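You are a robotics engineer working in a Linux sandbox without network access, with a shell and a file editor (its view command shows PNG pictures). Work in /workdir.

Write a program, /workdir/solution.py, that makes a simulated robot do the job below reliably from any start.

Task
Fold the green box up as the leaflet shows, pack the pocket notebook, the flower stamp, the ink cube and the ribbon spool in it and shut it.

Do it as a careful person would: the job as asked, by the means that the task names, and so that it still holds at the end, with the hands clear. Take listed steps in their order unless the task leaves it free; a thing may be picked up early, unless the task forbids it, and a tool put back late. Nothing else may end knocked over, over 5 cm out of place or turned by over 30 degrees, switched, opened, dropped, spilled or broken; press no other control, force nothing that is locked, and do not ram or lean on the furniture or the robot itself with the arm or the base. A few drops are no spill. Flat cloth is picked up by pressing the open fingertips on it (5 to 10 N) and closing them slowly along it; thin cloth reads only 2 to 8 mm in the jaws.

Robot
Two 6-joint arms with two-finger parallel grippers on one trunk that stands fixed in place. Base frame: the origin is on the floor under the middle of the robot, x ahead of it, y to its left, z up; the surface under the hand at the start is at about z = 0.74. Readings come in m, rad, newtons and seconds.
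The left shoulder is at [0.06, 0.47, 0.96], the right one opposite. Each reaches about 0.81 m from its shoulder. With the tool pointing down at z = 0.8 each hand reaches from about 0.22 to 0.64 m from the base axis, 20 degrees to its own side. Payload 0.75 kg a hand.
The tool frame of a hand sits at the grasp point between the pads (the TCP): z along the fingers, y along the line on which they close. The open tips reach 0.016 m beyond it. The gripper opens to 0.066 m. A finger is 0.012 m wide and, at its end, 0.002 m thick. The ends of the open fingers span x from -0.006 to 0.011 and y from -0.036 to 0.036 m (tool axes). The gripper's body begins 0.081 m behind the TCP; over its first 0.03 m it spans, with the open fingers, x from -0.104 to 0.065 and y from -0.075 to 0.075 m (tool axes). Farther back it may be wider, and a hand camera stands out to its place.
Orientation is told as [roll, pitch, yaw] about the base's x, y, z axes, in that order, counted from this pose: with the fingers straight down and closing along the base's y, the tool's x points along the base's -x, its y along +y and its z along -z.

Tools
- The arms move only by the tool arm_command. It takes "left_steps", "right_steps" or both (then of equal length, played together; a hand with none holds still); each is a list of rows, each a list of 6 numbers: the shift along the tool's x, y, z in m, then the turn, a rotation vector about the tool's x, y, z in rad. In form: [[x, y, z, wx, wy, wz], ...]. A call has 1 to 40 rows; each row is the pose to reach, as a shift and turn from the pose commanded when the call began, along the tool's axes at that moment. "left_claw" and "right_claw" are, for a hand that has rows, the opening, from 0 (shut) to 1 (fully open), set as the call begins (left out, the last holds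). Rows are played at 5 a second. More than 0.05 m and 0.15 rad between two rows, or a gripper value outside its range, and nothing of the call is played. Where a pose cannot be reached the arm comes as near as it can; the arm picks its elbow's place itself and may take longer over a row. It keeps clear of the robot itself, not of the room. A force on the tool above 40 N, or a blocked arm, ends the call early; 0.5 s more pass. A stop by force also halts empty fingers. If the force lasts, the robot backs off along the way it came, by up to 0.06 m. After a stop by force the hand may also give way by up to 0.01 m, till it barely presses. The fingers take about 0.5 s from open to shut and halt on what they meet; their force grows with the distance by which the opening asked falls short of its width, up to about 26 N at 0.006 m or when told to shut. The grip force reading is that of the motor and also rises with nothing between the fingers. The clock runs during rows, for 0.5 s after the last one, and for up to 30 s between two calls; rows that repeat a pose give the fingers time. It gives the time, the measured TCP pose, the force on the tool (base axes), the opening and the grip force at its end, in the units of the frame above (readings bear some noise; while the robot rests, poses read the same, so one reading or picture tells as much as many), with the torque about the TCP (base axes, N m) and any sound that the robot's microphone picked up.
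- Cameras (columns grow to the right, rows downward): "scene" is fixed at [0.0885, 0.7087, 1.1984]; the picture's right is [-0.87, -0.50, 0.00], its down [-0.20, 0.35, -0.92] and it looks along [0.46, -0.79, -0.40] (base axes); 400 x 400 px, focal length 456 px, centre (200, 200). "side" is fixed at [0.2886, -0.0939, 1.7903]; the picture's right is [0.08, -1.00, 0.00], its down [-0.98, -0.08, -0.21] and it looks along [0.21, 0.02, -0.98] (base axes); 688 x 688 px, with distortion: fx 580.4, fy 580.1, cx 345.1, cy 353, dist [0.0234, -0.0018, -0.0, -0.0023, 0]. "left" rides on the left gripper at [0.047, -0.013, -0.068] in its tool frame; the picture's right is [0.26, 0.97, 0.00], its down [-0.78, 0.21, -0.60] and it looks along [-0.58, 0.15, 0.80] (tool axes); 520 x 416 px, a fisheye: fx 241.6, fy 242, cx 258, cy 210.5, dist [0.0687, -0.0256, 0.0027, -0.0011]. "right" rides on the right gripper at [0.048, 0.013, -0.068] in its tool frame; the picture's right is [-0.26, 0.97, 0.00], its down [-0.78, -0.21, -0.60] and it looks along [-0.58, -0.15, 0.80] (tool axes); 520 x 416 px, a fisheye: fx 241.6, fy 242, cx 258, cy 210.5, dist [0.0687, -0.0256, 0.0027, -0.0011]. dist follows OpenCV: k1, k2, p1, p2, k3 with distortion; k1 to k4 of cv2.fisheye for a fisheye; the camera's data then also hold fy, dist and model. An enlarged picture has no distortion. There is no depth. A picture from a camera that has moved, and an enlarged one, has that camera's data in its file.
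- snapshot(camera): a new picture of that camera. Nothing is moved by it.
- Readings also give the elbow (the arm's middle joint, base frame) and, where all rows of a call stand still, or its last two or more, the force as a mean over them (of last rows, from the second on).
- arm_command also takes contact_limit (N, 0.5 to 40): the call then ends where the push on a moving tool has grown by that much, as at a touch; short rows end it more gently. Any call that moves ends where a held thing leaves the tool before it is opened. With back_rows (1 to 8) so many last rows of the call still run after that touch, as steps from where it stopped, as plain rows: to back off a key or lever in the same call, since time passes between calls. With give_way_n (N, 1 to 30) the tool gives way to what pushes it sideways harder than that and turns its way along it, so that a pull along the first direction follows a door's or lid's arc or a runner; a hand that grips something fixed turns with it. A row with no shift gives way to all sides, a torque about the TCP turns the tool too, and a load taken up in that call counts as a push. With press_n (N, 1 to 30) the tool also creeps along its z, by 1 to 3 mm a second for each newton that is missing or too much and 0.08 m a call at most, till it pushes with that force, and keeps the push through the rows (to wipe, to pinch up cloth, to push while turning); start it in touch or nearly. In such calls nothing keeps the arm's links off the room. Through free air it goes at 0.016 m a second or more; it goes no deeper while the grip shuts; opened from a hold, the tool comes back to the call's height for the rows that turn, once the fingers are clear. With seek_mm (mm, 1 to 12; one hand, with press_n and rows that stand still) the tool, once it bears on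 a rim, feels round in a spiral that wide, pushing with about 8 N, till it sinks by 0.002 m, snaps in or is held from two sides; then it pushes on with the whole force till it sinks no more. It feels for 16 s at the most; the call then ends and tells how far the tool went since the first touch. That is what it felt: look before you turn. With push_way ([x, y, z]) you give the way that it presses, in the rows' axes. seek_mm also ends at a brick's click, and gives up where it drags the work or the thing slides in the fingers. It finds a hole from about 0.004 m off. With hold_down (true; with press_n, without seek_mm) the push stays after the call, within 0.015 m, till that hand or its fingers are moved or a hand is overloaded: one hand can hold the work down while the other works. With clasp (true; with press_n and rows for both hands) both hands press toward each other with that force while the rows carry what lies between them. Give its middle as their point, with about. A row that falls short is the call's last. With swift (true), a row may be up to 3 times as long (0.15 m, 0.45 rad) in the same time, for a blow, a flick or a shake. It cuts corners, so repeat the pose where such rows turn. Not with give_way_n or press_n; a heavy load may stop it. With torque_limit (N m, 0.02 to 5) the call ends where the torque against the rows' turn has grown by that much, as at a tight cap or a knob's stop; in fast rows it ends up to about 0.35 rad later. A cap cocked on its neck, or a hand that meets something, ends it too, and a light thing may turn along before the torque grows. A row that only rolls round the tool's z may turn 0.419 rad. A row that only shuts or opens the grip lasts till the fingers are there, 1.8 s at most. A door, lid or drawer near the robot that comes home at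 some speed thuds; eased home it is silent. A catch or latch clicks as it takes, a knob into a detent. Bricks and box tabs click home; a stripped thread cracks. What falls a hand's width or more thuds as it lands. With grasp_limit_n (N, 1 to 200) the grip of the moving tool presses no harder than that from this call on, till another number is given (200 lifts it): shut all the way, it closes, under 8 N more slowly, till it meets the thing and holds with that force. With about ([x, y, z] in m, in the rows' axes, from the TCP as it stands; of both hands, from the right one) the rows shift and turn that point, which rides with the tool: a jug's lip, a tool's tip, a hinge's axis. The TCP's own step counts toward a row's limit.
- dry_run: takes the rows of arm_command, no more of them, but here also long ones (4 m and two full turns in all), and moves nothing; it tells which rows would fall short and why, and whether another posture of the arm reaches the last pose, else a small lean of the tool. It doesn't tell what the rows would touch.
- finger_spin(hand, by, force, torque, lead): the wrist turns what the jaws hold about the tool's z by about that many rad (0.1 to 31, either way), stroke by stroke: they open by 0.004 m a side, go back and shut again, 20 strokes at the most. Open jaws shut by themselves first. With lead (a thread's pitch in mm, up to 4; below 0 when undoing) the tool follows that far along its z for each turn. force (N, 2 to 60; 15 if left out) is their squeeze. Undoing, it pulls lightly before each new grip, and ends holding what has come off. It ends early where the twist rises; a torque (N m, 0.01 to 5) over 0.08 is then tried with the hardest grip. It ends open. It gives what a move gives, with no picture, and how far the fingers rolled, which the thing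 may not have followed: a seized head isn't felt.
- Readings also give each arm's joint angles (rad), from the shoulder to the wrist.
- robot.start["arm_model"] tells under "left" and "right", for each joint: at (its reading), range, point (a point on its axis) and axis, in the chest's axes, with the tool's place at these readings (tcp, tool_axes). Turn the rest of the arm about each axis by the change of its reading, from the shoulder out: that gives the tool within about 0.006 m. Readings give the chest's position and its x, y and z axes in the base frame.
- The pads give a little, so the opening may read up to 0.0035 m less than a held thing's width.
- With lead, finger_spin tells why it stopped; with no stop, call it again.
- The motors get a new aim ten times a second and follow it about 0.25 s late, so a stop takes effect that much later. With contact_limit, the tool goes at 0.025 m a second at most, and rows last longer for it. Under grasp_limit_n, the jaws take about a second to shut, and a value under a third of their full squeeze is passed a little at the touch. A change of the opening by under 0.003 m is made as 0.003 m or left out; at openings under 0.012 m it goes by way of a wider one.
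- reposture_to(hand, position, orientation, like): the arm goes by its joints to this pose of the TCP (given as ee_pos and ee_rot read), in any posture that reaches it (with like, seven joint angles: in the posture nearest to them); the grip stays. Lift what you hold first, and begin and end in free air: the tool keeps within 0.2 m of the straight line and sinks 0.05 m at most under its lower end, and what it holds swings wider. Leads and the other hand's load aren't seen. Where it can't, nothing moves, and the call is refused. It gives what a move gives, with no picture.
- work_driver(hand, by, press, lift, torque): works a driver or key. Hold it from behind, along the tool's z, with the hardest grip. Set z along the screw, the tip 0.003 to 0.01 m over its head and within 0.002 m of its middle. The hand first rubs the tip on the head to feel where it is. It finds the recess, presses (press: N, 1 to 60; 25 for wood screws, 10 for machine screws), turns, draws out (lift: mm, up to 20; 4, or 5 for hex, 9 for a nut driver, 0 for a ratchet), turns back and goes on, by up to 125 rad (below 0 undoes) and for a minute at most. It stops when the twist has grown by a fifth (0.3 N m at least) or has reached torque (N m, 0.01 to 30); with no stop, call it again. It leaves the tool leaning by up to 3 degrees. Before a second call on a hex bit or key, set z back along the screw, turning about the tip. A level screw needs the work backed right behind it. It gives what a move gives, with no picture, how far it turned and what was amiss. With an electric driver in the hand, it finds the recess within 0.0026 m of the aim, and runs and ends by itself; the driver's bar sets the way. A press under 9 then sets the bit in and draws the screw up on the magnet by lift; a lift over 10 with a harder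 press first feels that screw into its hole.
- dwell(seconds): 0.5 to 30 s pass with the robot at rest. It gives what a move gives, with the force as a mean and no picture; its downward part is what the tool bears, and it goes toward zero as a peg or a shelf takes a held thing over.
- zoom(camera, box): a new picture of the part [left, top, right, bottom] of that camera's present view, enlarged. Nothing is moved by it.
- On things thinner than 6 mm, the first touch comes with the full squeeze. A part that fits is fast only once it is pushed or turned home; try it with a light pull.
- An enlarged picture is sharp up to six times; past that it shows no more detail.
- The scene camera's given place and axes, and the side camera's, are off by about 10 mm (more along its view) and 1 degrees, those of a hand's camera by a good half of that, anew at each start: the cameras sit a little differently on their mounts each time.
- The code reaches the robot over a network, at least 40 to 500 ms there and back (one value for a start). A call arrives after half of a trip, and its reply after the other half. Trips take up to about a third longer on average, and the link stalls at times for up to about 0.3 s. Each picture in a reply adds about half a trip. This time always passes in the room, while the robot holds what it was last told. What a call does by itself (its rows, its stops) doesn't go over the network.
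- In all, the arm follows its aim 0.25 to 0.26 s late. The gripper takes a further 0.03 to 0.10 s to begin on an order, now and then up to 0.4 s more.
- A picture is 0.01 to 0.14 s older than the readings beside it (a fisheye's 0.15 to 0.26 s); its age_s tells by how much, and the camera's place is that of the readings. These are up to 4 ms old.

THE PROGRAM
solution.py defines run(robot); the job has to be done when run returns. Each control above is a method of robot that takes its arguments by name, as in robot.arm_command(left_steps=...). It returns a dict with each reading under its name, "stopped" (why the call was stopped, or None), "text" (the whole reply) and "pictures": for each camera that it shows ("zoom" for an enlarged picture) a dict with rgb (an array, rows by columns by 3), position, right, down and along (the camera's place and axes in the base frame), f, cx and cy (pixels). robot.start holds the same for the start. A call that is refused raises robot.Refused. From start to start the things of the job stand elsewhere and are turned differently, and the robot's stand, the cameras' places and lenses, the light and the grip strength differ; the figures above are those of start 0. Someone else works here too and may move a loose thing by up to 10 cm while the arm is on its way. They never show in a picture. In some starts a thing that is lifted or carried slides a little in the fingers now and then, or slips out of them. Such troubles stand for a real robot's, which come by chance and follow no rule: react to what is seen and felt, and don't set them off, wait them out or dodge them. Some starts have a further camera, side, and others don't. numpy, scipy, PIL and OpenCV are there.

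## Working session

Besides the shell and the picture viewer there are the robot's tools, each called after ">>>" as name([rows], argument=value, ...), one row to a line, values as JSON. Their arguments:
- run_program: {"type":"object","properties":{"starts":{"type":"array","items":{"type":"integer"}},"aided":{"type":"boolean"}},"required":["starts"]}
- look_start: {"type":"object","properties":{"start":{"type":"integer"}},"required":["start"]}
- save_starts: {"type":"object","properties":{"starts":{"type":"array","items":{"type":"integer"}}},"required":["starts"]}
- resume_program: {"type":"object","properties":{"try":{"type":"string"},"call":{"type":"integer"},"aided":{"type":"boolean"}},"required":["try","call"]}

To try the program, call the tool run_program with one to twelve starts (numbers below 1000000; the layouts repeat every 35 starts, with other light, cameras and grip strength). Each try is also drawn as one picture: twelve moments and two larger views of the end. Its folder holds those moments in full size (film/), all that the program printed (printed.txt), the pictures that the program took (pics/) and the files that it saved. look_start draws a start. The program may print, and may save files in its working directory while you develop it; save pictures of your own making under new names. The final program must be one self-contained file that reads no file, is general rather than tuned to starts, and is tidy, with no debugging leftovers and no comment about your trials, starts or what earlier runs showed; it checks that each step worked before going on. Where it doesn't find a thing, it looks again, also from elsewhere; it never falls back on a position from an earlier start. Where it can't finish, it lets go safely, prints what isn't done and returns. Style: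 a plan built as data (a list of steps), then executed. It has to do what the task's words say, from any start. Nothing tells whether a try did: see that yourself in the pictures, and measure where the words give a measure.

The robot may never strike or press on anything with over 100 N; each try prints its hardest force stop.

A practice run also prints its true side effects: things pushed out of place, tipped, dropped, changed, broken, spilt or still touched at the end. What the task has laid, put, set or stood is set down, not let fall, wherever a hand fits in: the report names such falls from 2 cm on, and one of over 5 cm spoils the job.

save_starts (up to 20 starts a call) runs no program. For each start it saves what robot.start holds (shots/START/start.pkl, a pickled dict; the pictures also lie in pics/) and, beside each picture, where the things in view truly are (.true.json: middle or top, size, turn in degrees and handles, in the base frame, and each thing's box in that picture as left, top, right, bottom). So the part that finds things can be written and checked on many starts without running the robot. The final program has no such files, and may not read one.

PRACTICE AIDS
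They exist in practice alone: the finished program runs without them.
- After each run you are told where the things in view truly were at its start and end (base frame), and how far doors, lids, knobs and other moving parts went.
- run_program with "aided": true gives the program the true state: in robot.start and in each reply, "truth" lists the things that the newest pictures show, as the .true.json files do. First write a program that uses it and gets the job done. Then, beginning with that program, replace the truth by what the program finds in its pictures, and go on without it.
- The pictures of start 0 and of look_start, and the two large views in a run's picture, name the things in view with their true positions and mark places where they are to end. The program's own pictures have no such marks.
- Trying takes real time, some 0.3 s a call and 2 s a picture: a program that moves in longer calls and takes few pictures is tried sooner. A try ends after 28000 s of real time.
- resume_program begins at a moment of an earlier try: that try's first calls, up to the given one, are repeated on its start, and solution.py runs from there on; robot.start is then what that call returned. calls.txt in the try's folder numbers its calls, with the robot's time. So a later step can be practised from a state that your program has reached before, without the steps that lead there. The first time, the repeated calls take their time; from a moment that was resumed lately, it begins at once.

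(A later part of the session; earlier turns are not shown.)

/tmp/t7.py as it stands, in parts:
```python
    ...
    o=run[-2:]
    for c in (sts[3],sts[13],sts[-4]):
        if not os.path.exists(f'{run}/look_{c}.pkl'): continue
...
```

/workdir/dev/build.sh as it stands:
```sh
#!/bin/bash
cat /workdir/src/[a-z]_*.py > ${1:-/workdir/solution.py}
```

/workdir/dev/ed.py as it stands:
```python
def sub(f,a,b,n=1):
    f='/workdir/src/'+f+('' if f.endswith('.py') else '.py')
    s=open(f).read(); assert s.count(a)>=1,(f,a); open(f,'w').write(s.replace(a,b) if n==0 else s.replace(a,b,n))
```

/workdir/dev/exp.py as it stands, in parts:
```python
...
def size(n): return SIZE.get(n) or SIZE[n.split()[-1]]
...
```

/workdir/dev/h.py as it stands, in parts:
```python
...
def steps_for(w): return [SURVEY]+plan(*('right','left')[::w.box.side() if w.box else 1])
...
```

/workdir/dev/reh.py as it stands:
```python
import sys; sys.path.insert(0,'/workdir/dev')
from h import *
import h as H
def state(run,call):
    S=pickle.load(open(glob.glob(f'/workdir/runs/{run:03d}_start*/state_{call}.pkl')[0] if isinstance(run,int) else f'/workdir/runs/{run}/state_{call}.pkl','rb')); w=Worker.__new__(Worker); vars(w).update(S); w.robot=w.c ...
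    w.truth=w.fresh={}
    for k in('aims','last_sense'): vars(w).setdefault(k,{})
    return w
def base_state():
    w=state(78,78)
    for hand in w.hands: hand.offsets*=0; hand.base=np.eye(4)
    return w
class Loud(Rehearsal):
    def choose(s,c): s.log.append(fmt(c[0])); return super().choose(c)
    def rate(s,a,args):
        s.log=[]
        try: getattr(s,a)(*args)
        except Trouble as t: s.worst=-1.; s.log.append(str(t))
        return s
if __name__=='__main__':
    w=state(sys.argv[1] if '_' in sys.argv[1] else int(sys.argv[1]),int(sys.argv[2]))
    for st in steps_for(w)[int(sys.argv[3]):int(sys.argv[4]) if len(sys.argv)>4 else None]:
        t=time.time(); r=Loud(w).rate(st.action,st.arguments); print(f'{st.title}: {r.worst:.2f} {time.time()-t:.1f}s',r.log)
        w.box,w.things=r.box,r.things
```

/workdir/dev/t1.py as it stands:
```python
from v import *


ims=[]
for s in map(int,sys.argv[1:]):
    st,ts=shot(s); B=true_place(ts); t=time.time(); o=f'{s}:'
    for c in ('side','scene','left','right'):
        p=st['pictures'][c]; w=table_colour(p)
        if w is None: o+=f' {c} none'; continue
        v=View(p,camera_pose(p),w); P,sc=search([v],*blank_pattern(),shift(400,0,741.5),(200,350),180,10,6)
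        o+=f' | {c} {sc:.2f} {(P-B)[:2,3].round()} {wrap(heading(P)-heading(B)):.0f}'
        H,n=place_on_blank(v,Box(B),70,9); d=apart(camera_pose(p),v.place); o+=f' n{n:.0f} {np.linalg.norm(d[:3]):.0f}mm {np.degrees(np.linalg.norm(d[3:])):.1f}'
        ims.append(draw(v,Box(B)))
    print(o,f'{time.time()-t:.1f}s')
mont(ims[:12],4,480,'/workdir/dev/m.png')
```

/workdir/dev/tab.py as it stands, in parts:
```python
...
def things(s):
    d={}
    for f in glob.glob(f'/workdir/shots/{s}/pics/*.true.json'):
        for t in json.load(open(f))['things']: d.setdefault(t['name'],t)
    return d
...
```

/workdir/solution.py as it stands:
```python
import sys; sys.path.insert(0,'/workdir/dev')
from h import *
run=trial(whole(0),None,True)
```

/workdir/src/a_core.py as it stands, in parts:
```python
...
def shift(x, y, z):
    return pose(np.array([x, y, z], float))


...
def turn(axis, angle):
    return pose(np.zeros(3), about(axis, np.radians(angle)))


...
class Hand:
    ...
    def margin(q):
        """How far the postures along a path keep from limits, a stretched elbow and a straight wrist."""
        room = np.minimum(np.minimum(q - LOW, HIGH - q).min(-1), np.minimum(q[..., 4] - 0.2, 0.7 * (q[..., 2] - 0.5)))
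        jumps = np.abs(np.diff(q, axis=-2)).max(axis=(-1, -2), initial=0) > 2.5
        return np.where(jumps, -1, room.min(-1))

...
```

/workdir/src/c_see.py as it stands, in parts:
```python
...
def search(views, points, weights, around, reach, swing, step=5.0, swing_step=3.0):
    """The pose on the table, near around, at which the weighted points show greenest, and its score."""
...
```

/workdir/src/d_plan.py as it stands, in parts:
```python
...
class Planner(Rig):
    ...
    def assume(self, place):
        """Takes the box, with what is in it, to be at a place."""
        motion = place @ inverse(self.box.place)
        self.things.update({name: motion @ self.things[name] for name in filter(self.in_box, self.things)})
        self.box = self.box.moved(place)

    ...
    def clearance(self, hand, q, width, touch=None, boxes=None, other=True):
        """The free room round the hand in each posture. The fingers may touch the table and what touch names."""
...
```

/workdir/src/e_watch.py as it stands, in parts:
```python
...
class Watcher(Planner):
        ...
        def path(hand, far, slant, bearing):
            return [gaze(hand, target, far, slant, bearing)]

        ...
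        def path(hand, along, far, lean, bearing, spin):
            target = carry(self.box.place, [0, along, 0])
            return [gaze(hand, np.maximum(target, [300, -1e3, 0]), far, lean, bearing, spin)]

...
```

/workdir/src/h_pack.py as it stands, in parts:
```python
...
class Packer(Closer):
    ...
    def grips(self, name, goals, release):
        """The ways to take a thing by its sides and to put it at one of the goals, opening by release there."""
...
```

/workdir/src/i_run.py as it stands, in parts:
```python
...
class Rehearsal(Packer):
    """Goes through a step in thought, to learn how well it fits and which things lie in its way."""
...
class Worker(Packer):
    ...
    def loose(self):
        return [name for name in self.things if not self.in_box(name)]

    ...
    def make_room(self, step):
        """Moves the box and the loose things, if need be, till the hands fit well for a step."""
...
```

```bash
cd /workdir; sed -i 's/for c in (sts\[3\],sts\[13\],sts\[-4\]):/for c in (sts[3],sts[len(sts)\/\/2],sts[-4],sts[-3]):/' /tmp/t7.py; python3 /tmp/t7.py; cat /tmp/t1.py
```

```text
0.9665363516128023 (227,241,-78.0) (228,240,-76.5)
45 | 666 fs 64.9,368 -> 62.3,369 0.37s
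49 0.53s
52 0.37s
55 0.41s
56 | 243 fs 56.4,1211 -> 55.9,1210 | 1063 fs 50.6,1219 -> 22.7,305 0.40s
58 0.36s
60 | 591 fs 2.5,3 -> 1.6,2 0.37s
61 | 190 pn 8.6,17 -> 7.7,15 | 190 fs 12.9,1090 -> 12.8,1088 | 610 fs 16.5,1140 -> 15.5,1091 0.39s
62 | 1096 fs 18.1,1099 -> 17.7,1098 0.36s
63 | 153 fs 5.2,7 -> 2.8,2 | 923 fs 8.1,551 -> 2.4,2 0.42s
64 | 235 pn 11.5,3 -> 11.0,3 0.37s
65 | 184 fs 2.2,4 -> 1.5,1 0.38s
import sys; sys.path.insert(0,'/workdir/dev')
from reh import *
class L(Loud):
    def carry_way(s,hand,name,grip,start,goal):
        t=time.time(); p=super().carry_way(hand,name,grip,start,goal); boxes=[s.box]
        q=hand.solve(np.array(p)@grip)
        s.log.append(''.join(f'{T[2,3]-TABLE:.0f} ' for T in p[::3])+f'| gap {s.gap_round(name,np.array(p)).min():.0f} cl {s.clearance(hand,q,hand.width).min():.0f} {time.time()-t:.1f}s'); return p
for run in sys.argv[1:]:
    call=int(re.search(r'#22 [^\[]*\[(\d+)',open(f'/workdir/runs/{run}/log.txt').read())[1])
    w=state(run,call); print(run)
    for st in steps_for(w)[22:26]:
        r=L(w).rate(st.action,st.arguments); print(f'  {r.worst:.2f}',r.log); w.box,w.things=r.box,r.things
```

```bash
cd /workdir; cat > /tmp/t8.py <<'E'
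import sys; sys.path.insert(0,'/workdir/dev')
from reh import *
import h as H
for run in sys.argv[1:]:
    m=re.search(r'#22 [^\[]*\[(\d+)',open(f'/workdir/runs/{run}/log.txt').read())
    if not m: continue
    o=run
    for new in (0,1):
        w=state(run,int(m[1]))
        class L(Loud):
            if not new:
                def swaying(s): return [s.box] if sys._getframe(1).f_code.co_name!='carry_way' else super().swaying()
        o+=' |'
        for st in steps_for(w)[22:27]:
            r=L(w).rate(st.action,st.arguments); o+=f' {r.worst:.2f}'; w.box,w.things=r.box,r.things
    print(o,flush=True)
E
(python3 /tmp/t8.py 117_start{45,49,52,55,56,58} > /tmp/o1 & python3 /tmp/t8.py 117_start{60,61,62,63,64,65} > /tmp/o2; wait); cat /tmp/o1 /tmp/o2
```

```text
117_start45 | 0.95 -1.00 0.98 -1.00 1.00 | 0.95 -1.00 0.98 -1.00 1.00
117_start52 | 0.95 -1.00 0.97 -1.00 1.00 | 0.95 -1.00 0.97 -1.00 1.00
117_start55 | -1.00 0.67 -1.00 0.97 1.00 | -1.00 0.67 -1.00 0.97 1.00
117_start56 | -1.00 0.97 -1.00 0.96 1.00 | -1.00 0.97 -1.00 0.96 1.00
117_start58 | 0.95 -0.11 0.87 -1.00 1.00 | 0.95 -0.11 0.87 -1.00 1.00
117_start60 | -0.17 0.98 -1.00 0.97 1.00 | -0.17 0.98 -1.00 0.97 1.00
117_start61 | -0.16 0.97 -1.00 0.96 1.00 | -0.16 0.97 -1.00 0.96 1.00
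117_start62 | 0.13 0.98 -1.00 0.97 1.00 | 0.13 0.98 -1.00 0.97 1.00
117_start63 | 0.25 0.96 -1.00 -0.27 1.00 | 0.25 0.96 -1.00 -0.27 1.00
117_start64 | -0.01 0.97 -1.00 0.97 1.00 | -0.01 0.97 -1.00 0.97 1.00
117_start65 | 0.02 0.98 -1.00 0.97 1.00 | 0.02 0.98 -1.00 0.97 1.00
```

```bash
cd /workdir; cat dev/simall.py; sed -n '/^#22/,$p' runs/117_start45/log.txt | cut -c1-170
```

```text
"""offline planning of the whole job on every layout"""
import sys; sys.path.insert(0,'/workdir/dev')
from reh import *
import v as V
class Sim(Worker):
    play=Rehearsal.play; call=anchor=look=read_box=box_views=check_box=see_thing=Rehearsal.skip
    gripping=staticmethod(Rehearsal.gripping)
    def seek(s,n): pass
    def slide(s,g): s.ev.append('>'+pl(g)); super().slide(g)
    def put_aside(s,n): s.ev.append('a:'+short(n)); super().put_aside(n)
def make(s):
    f=f'/tmp/lay{s}.pkl'
    if not os.path.exists(f):
        st,ts=V.shot(s); B=V.true_place(ts); views=[]
        for c,p in st['pictures'].items():
            w=table_colour(p); v=View(p,camera_pose(p),np.array([1.13,1.04,.83]) if w is None else w); g=v.place
            if place_on_blank(v,Box(B),110,12)[1]<60: v.place=g
            views.append(v)
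        lf=find_leaflet(views); tb=find_table(views)
        R=sorted(glob.glob(f'/workdir/runs/1*_start{s}/state_*.pkl'),key=os.path.getmtime)
        for r in R[::-1]:
            S=pickle.load(open(r,'rb'))
            if S.get('table') is not None: lf,tb=S['leaflet'],S['table']; break
        pickle.dump((B,tuple(lf),tb,{n:shift(*np.array(ts[n]['centre'][:2])*1e3,TABLE)@turn(2,ts[n]['yaw']) for n in THINGS if n in ts}),open(f,'wb'))
    B,lf,tb,things=pickle.load(open(f,'rb'))
    w=base_state(); w.__class__=Sim; w.box=Box(B); w.leaflet=Block(*lf); w.table=tb; w.things=things; w.ignored=set(); w.brushed=set(); w.clicks=0; w.aims={}; w.last_sense={}
    for h in w.hands: h.goal=h.read=w.rest(h)
    return w
if __name__=='__main__':
  for s in map(int,sys.argv[1:]):
    t=time.time(); w=make(s); o=[]
    for k,st in enumerate(steps_for(w)):
        if not k or st.action=='pack' and st.arguments[0] not in w.things: continue
        w.ev=[]
        try:
            if st.watch is not None: w.make_room(st)
            w.worst=1; getattr(w,st.action)(*st.arguments)
            if st.action in('lift_front',): w.box.angle.update({'inner wall':20})
        except Trouble as e: o.append(f'#{k} {w.ev} FAIL {e}'); break
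        if w.ev or w.worst<FAIR: o.append(f'#{k} '+' '.join(w.ev)+(f' W{w.worst:.2f}' if w.worst<FAIR else ''))
    print(s,f'{time.time()-t:.0f}s L{pl(w.leaflet.frame)}',len(w.things),' | '.join(o),flush=True)
#22 pack the pocket notebook [949 p214 1837s real 1734 cpu 230]
  way 949 l 0.95 go=0,si=0,le=0,fl=1
  things 954 pn(374,506,1.9) err(-0.3,1.5,1)
  things 970 pn(408,49,-86.6) err(-1.7,0.3,0)
  look 978 (412,81,-176.8) err(-1.1,0.7,0.2) wt=94/80 iw=64/99
#23 pack the ribbon spool [978 p223 1890s real 1773 cpu 235]
  slide (410,20,180.0)
  way 978 l 1.00 wa=right side,al=0,le=0,fl=0
  look 999 (413,24,-178.7) err(-0.5,0.8,0.2) wt=94/80 iw=64/99
  way 999 r 0.64 go=0,si=15,le=25,fl=0
  things 1004 rs(289,-305,-178.3) err(-1.2,-0.5,1)
  things 1020 rs(408,55,-178.3) err(-0.3,-0.4,3)
  look 1028 (412,23,-178.7) err(-0.6,0.8,0.0) wt=94/80 iw=64/99
#24 pack the flower stamp [1028 p239 1982s real 1868 cpu 254]
  way 1028 l 0.97 go=0,si=0,le=0,fl=1
  things 1033 fs(452,357,42.4) err(-0.1,0.2,1)
  things 1053 fs(359,48,91.9) err(-2.5,0.3,-0)
  look 1061 (414,22,-178.6) err(-0.4,0.4,0.3) wt=94/80 iw=64/99
#25 pack the ink cube [1061 p248 2033s real 1910 cpu 260]
  slide (410,-40,180.0)
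  way 1061 l 1.00 wa=right side,al=0,le=0,fl=1
  look 1082 (411,-36,-178.5) err(-0.9,0.5,0.1) wt=94/80 iw=64/99
  way 1082 r 0.70 go=0,si=0,le=-15,fl=1
  things 1087 ic(598,-300,87.4) err(-0.2,1.3,0)
  look 1104 (404,-16,-174.4) err(-1.0,0.2,0.2) wt=95/80 iw=64/99
  things 1111 ic(449,21,96.4) err(-0.6,1.6,0)
  look 1119 (403,-16,-174.4) err(-0.3,0.8,0.3) wt=95/80 iw=64/99
#26 shut the lid [1119 p267 2140s real 2018 cpu 280]
While trying to shut the lid: no posture reaches the work.
  look 1135 (404,-15,-174.5) err(-0.6,-0.1,0.1) wt=95/80 bw=24/26 lid=-0/-2
While trying to shut the lid: no posture reaches the work.
  look 1153 (404,-15,-174.4) err(-0.3,-0.2,0.1) wt=94/80 bw=24/26 lid=0/-2
While trying to shut the lid: no posture reaches the work.
  look 1169 (404,-15,-174.4) err(-0.3,-0.3,0.1) wt=94/80 bw=24/26 lid=-0/-2
While trying to shut the lid: no posture reaches the work.
  look 1187 (404,-15,-174.4) err(-0.3,-0.1,0.1) wt=94/80 bw=24/26 lid=-0/-2
While trying to shut the lid: no posture reaches the work.
  look 1205 (404,-15,-174.4) err(-0.5,-0.2,0.1) wt=94/80 bw=24/26 lid=-0/-2
GAVE UP shut the lid
end [1213 p297 2444s real 2454 cpu 579]
```

```bash
cd /workdir; cat > /tmp/t9.py <<'E'
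import sys; sys.path.insert(0,'/workdir/dev')
from simall import *
def go(run,call,k,upd={}):
    w=state(run,call); w.__class__=Sim; w.box.angle.update(upd); w.ev=[]; w.brushed=set()
    for st in steps_for(w)[k:]:
        t=time.time(); w.make_room(st); r=Loud(w).rate(st.action,st.arguments); getattr(w,st.action)(*st.arguments)
        print(run,st.title,w.ev,f'{r.worst:.2f}',r.log,f'{time.time()-t:.0f}s',flush=True); w.ev=[]
go('117_start45',1061,25)
for wall in (18,24,30,38): go('117_start45',1119,26,{'back wall':wall,'lid':0})
go('117_start63',953,24)
E
python3 /tmp/t9.py
```

```text
117_start45 pack the ink cube ['>(410,-40,180.0)'] 0.74 ['r 0.74 go=0,si=0,le=-15,fl=0'] 6s
117_start45 shut the lid [] 1.00 ['r 1.00 al=0,le=40,sw=0,sp=90', 'l 1.00 le=55,sw=0,sp=0', 'l 1.00 le=50,sw=0,sp=0'] 2s
117_start45 shut the lid [] 1.00 ['r 1.00 al=0,le=40,sw=0,sp=90', 'l 1.00 le=55,sw=0,sp=0', 'l 1.00 le=50,sw=0,sp=0'] 2s
117_start45 shut the lid [] 1.00 ['r 1.00 al=0,le=40,sw=0,sp=90', 'l 1.00 le=55,sw=0,sp=0', 'l 1.00 le=50,sw=0,sp=0'] 2s
117_start45 shut the lid [] 1.00 ['r 1.00 al=0,le=40,sw=0,sp=90', 'l 1.00 le=55,sw=0,sp=0', 'l 1.00 le=50,sw=0,sp=0'] 2s
117_start45 shut the lid [] 1.00 ['r 1.00 al=0,le=40,sw=0,sp=90', 'l 1.00 le=55,sw=0,sp=0', 'l 1.00 le=50,sw=0,sp=0'] 2s
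117_start63 pack the flower stamp ['>(410,40,-12.0)'] 0.56 ['l 0.56 go=0,si=0,le=25,fl=1'] 51s
117_start63 pack the ink cube ['>(360,-170,0.0)'] -0.28 ['r -0.28 go=1,si=90,le=-25,fl=1'] 415s
117_start63 shut the lid [] 1.00 ['l 1.00 al=0,le=48,sw=0,sp=0', 'r 1.00 le=55,sw=0,sp=0', 'r 1.00 le=50,sw=0,sp=0'] 3s
```

```bash
cd /workdir; (python3 dev/simall.py 31 12 19 > /tmp/o1 2>&1 & python3 dev/simall.py 33 22 24 > /tmp/o2 2>&1; wait); cat /tmp/o1 /tmp/o2
```

```text
31 46s L(632,-150,15.0) 4 #1 a:pn >(410,-80,0.0) | #22 >(410,-50,0.0) | #24 >(410,-20,0.0)
12 116s L(530,-60,0.0) 4 #1 a:fs a:ic a:rs >(379,-80,0.0) | #2 >(360,-80,0.0) | #4 a:pn >(354,70,-24.0) | #6 >(386,-20,0.0) | #12 >(379,40,-12.0) | #16 >(410,-80,0.0) | #22 >(410,-50,0.0) | #24 >(410,-20,0.0)
19 87s L(536,72,-15.0) 4 #1 a:fs >(361,-80,0.0) | #2 >(335,-80,0.0) | #4 >(410,-110,12.0) | #7 >(386,-80,0.0) | #12 >(361,-80,-12.0) | #15 >(404,-80,0.0) | #24 >(398,-50,-12.0)
33 49s L(626,96,0.0) 4 #1 >(410,-80,0.0) | #11 a:rs | #22 >(410,-50,0.0) | #24 >(410,-20,0.0)
22 45s L(572,-96,3.0) 4 #1 a:fs >(410,-80,0.0) | #22 >(410,-50,0.0) | #24 >(410,-20,0.0)
24 60s L(554,96,3.0) 4 #1 a:pn a:rs a:ic >(398,80,180.0) | #23 >(410,20,180.0) | #25 >(410,-40,180.0)
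```

```bash
cd /workdir; grep -E 'table|aside|slide|^#2[2-5]' runs/117_start63/log.txt | cut -c1-220; cat > /tmp/t10.py <<'E'
import sys; sys.path.insert(0,'/workdir/dev')
from simall import *
w=state('117_start63',953); w.__class__=Sim; w.ev=[]; w.brushed=set()
print({k:pl(v) for k,v in w.things.items()},pl(w.box.place))
w.assume(shift(360,-170,741.5))
name='ink cube'
slot=THINGS[name].slot
goals=[w.box.place@shift(x-slot[0,3],0,0)@slot for x in (51,-51)]
for way in w.grips(name,goals,7)[:4]:
    print(fmt(way),[round(float(way.hand.margin(q[None])),2) for q in way.postures],[np.round(w.clearance(way.hand,np.linspace(*e,5),wd,[name,'base'],w.swaying(),False)) for e,wd in ((way.postures[:2],56),(way.postures[2:],41))])
E
python3 /tmp/t10.py; ls runs/117_start63/*.png runs/117_start63/film | head
```

```text
  table [ 155. -730.] leaflet (602,-108,-12.0) ['scene', 'side'] {'pn': '(249,378,81.0)', 'rs': '(314,-375,-9.7)', 'fs': '(228,240,-76.5)', 'ic': '(230,-428,36.0)'}
#1 slide the blank to the middle [82 p26 177s real 234 cpu 34]
  slide (410,-80,0.0)
#14 lay the lid back on the table [570 p128 1132s real 1064 cpu 131]
#22 pack the pocket notebook [872 p196 1732s real 1552 cpu 179]
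  slide (410,-50,0.0)
#23 pack the ribbon spool [923 p212 1830s real 1629 cpu 189]
#24 pack the flower stamp [953 p221 1883s real 1671 cpu 192]
  slide (410,40,-12.0)
{'flower stamp': '(228,240,-76.5)', 'ink cube': '(230,-428,36.0)', 'pocket notebook': '(410,-12,88.5)', 'ribbon spool': '(414,-78,-0.2)'} (412,-51,-0.2)
runs/117_start63/film.png

runs/117_start63/film:
00_0s.png
01_103s.png
02_330s.png
03_718s.png
04_1104s.png
05_1677s.png
06_2005s.pngTraceback (most recent call last):
  File "/tmp/t10.py", line 9, in <module>
    for way in w.grips(name,goals,7)[:4]:
               ~~~~~~~^^^^^^^^^^^^^^
  File "h_pack.py", line 65, in grips
    return r
        ^^^^
h.Trouble: no grip takes the ink cube where it belongs
```

```bash
cd /workdir; cat > /tmp/t10.py <<'E'
import sys; sys.path.insert(0,'/workdir/dev')
from simall import *
class L(Loud):
    def grips(w,name,goals,release):
        ways=super().grips(name,goals,release); k=THINGS[name].size[0]
        for way in ways[:2]:
            print(' ',name,fmt(way),[round(float(way.hand.margin(q[None])),2) for q in way.postures],[np.round(w.clearance(way.hand,np.linspace(*e,5),wd,[name,'base'],w.swaying(),False)) for e,wd in ((way.postures[:2],k+22),(way.postures[2:],k+release))])
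        return ways
w=state('117_start63',953); w.__class__=Sim; w.ev=[]; w.brushed=set()
w.assume(shift(410,40,741.5)@turn(2,-12))
r=L(w).rate('pack',['flower stamp']); w.things=r.things
w.assume(shift(360,-170,741.5))
r=L(w).rate('pack',['ink cube']); print(r.worst)
r=L(w).rate('put_aside',['ink cube']); print(r.worst,r.log,pl(r.things['ink cube'])); w.things=r.things
for y in (-110,-80,-50): 
    w.assume(shift(410,y,741.5)); r=L(w).rate('pack',['ink cube']); print(y,r.worst)
E
python3 /tmp/t10.py
```

```text
  flower stamp l 0.56 go=0,si=0,le=25,fl=1 [0.51, 0.43, 0.28, 0.47] [array([18., 21., 30., 36., 13.]), array([11., 25., 43., 61., 75.])]
  flower stamp l 0.32 go=0,si=0,le=15,fl=1 [0.67, 0.5, 0.2, 0.35] [array([43., 43., 47., 28.,  5.]), array([15., 29., 46., 65., 88.])]
  ink cube r -0.28 go=1,si=90,le=-25,fl=1 [0.84, 0.56, 0.57, 0.65] [array([95., 73., 51., 31., 10.]), array([ 0., 12., 27., 43., 61.])]
-0.28272781544144376
  ink cube r 0.67 go=0,si=270,le=25,fl=0 [0.84, 0.56, 0.48, 0.68] [array([95., 73., 51., 31., 10.]), array([34., 49., 65., 81., 97.])]
0.6731913690490479 ['r 0.67 go=0,si=270,le=25,fl=0'] (380,-500,0.0)
  ink cube r 0.96 go=0,si=90,le=0,fl=1 [0.64, 0.33, 0.58, 0.72] [array([147., 136., 112.,  90.,  69.]), array([19., 35., 54., 72., 95.])]
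-110 0.9626571174217816
  ink cube r 0.96 go=0,si=90,le=0,fl=1 [0.64, 0.33, 0.53, 0.66] [array([147., 136., 112.,  90.,  69.]), array([19., 35., 54., 72., 95.])]
-80 0.9609591803282767
  ink cube r 0.96 go=0,si=90,le=0,fl=1 [0.64, 0.33, 0.46, 0.59] [array([147., 136., 112.,  90.,  69.]), array([19., 35., 54., 72., 95.])]
-50 0.9594191398720757
```

```bash
cd /workdir; cat > /tmp/e3.py <<'E'
import sys; sys.path.insert(0,'/workdir/dev')
from ed import sub
sub('i_run','''        """Moves the box and the loose things, if need be, till the hands fit well for a step."""
        for _ in range(3):''','''        """Moves the box and the loose things, if need be, till the hands fit well for a step.

        A thing to be packed that no grip suits at both ends of its way is first laid at a handier place.
        """
        own = [name for name in self.loose() if name in step.arguments]
        for _ in range(3):''')
sub('i_run','''            _, place, names = best
            if place is None and not names:
                return
''','''            score, place, names = best
            if score < FAIR and own and Rehearsal(self).rate("put_aside", own).worst > score:
                place, names, own = None, own, []
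            if place is None and not names:
                return
''')
E
python3 /tmp/e3.py; dev/build.sh; python3 -m pyflakes solution.py 2>&1 | head; python3 -c "
import ast,re
s=open('/workdir/solution.py').read(); t=ast.parse(s)
names=[n.name for n in ast.walk(t) if isinstance(n,(ast.FunctionDef,ast.ClassDef))]+[x.id for n in t.body if isinstance(n,ast.Assign) for g in n.targets for x in ast.walk(g) if isinstance(x,ast.Name)]
print([n for n in names if len(re.findall(r'\b'+n+r'\b',s))<2]); print(max(map(len,s.splitlines())), len(s.splitlines()))
"
```

```text
python3.13: No module named pyflakes
['Y']
133 2411
```

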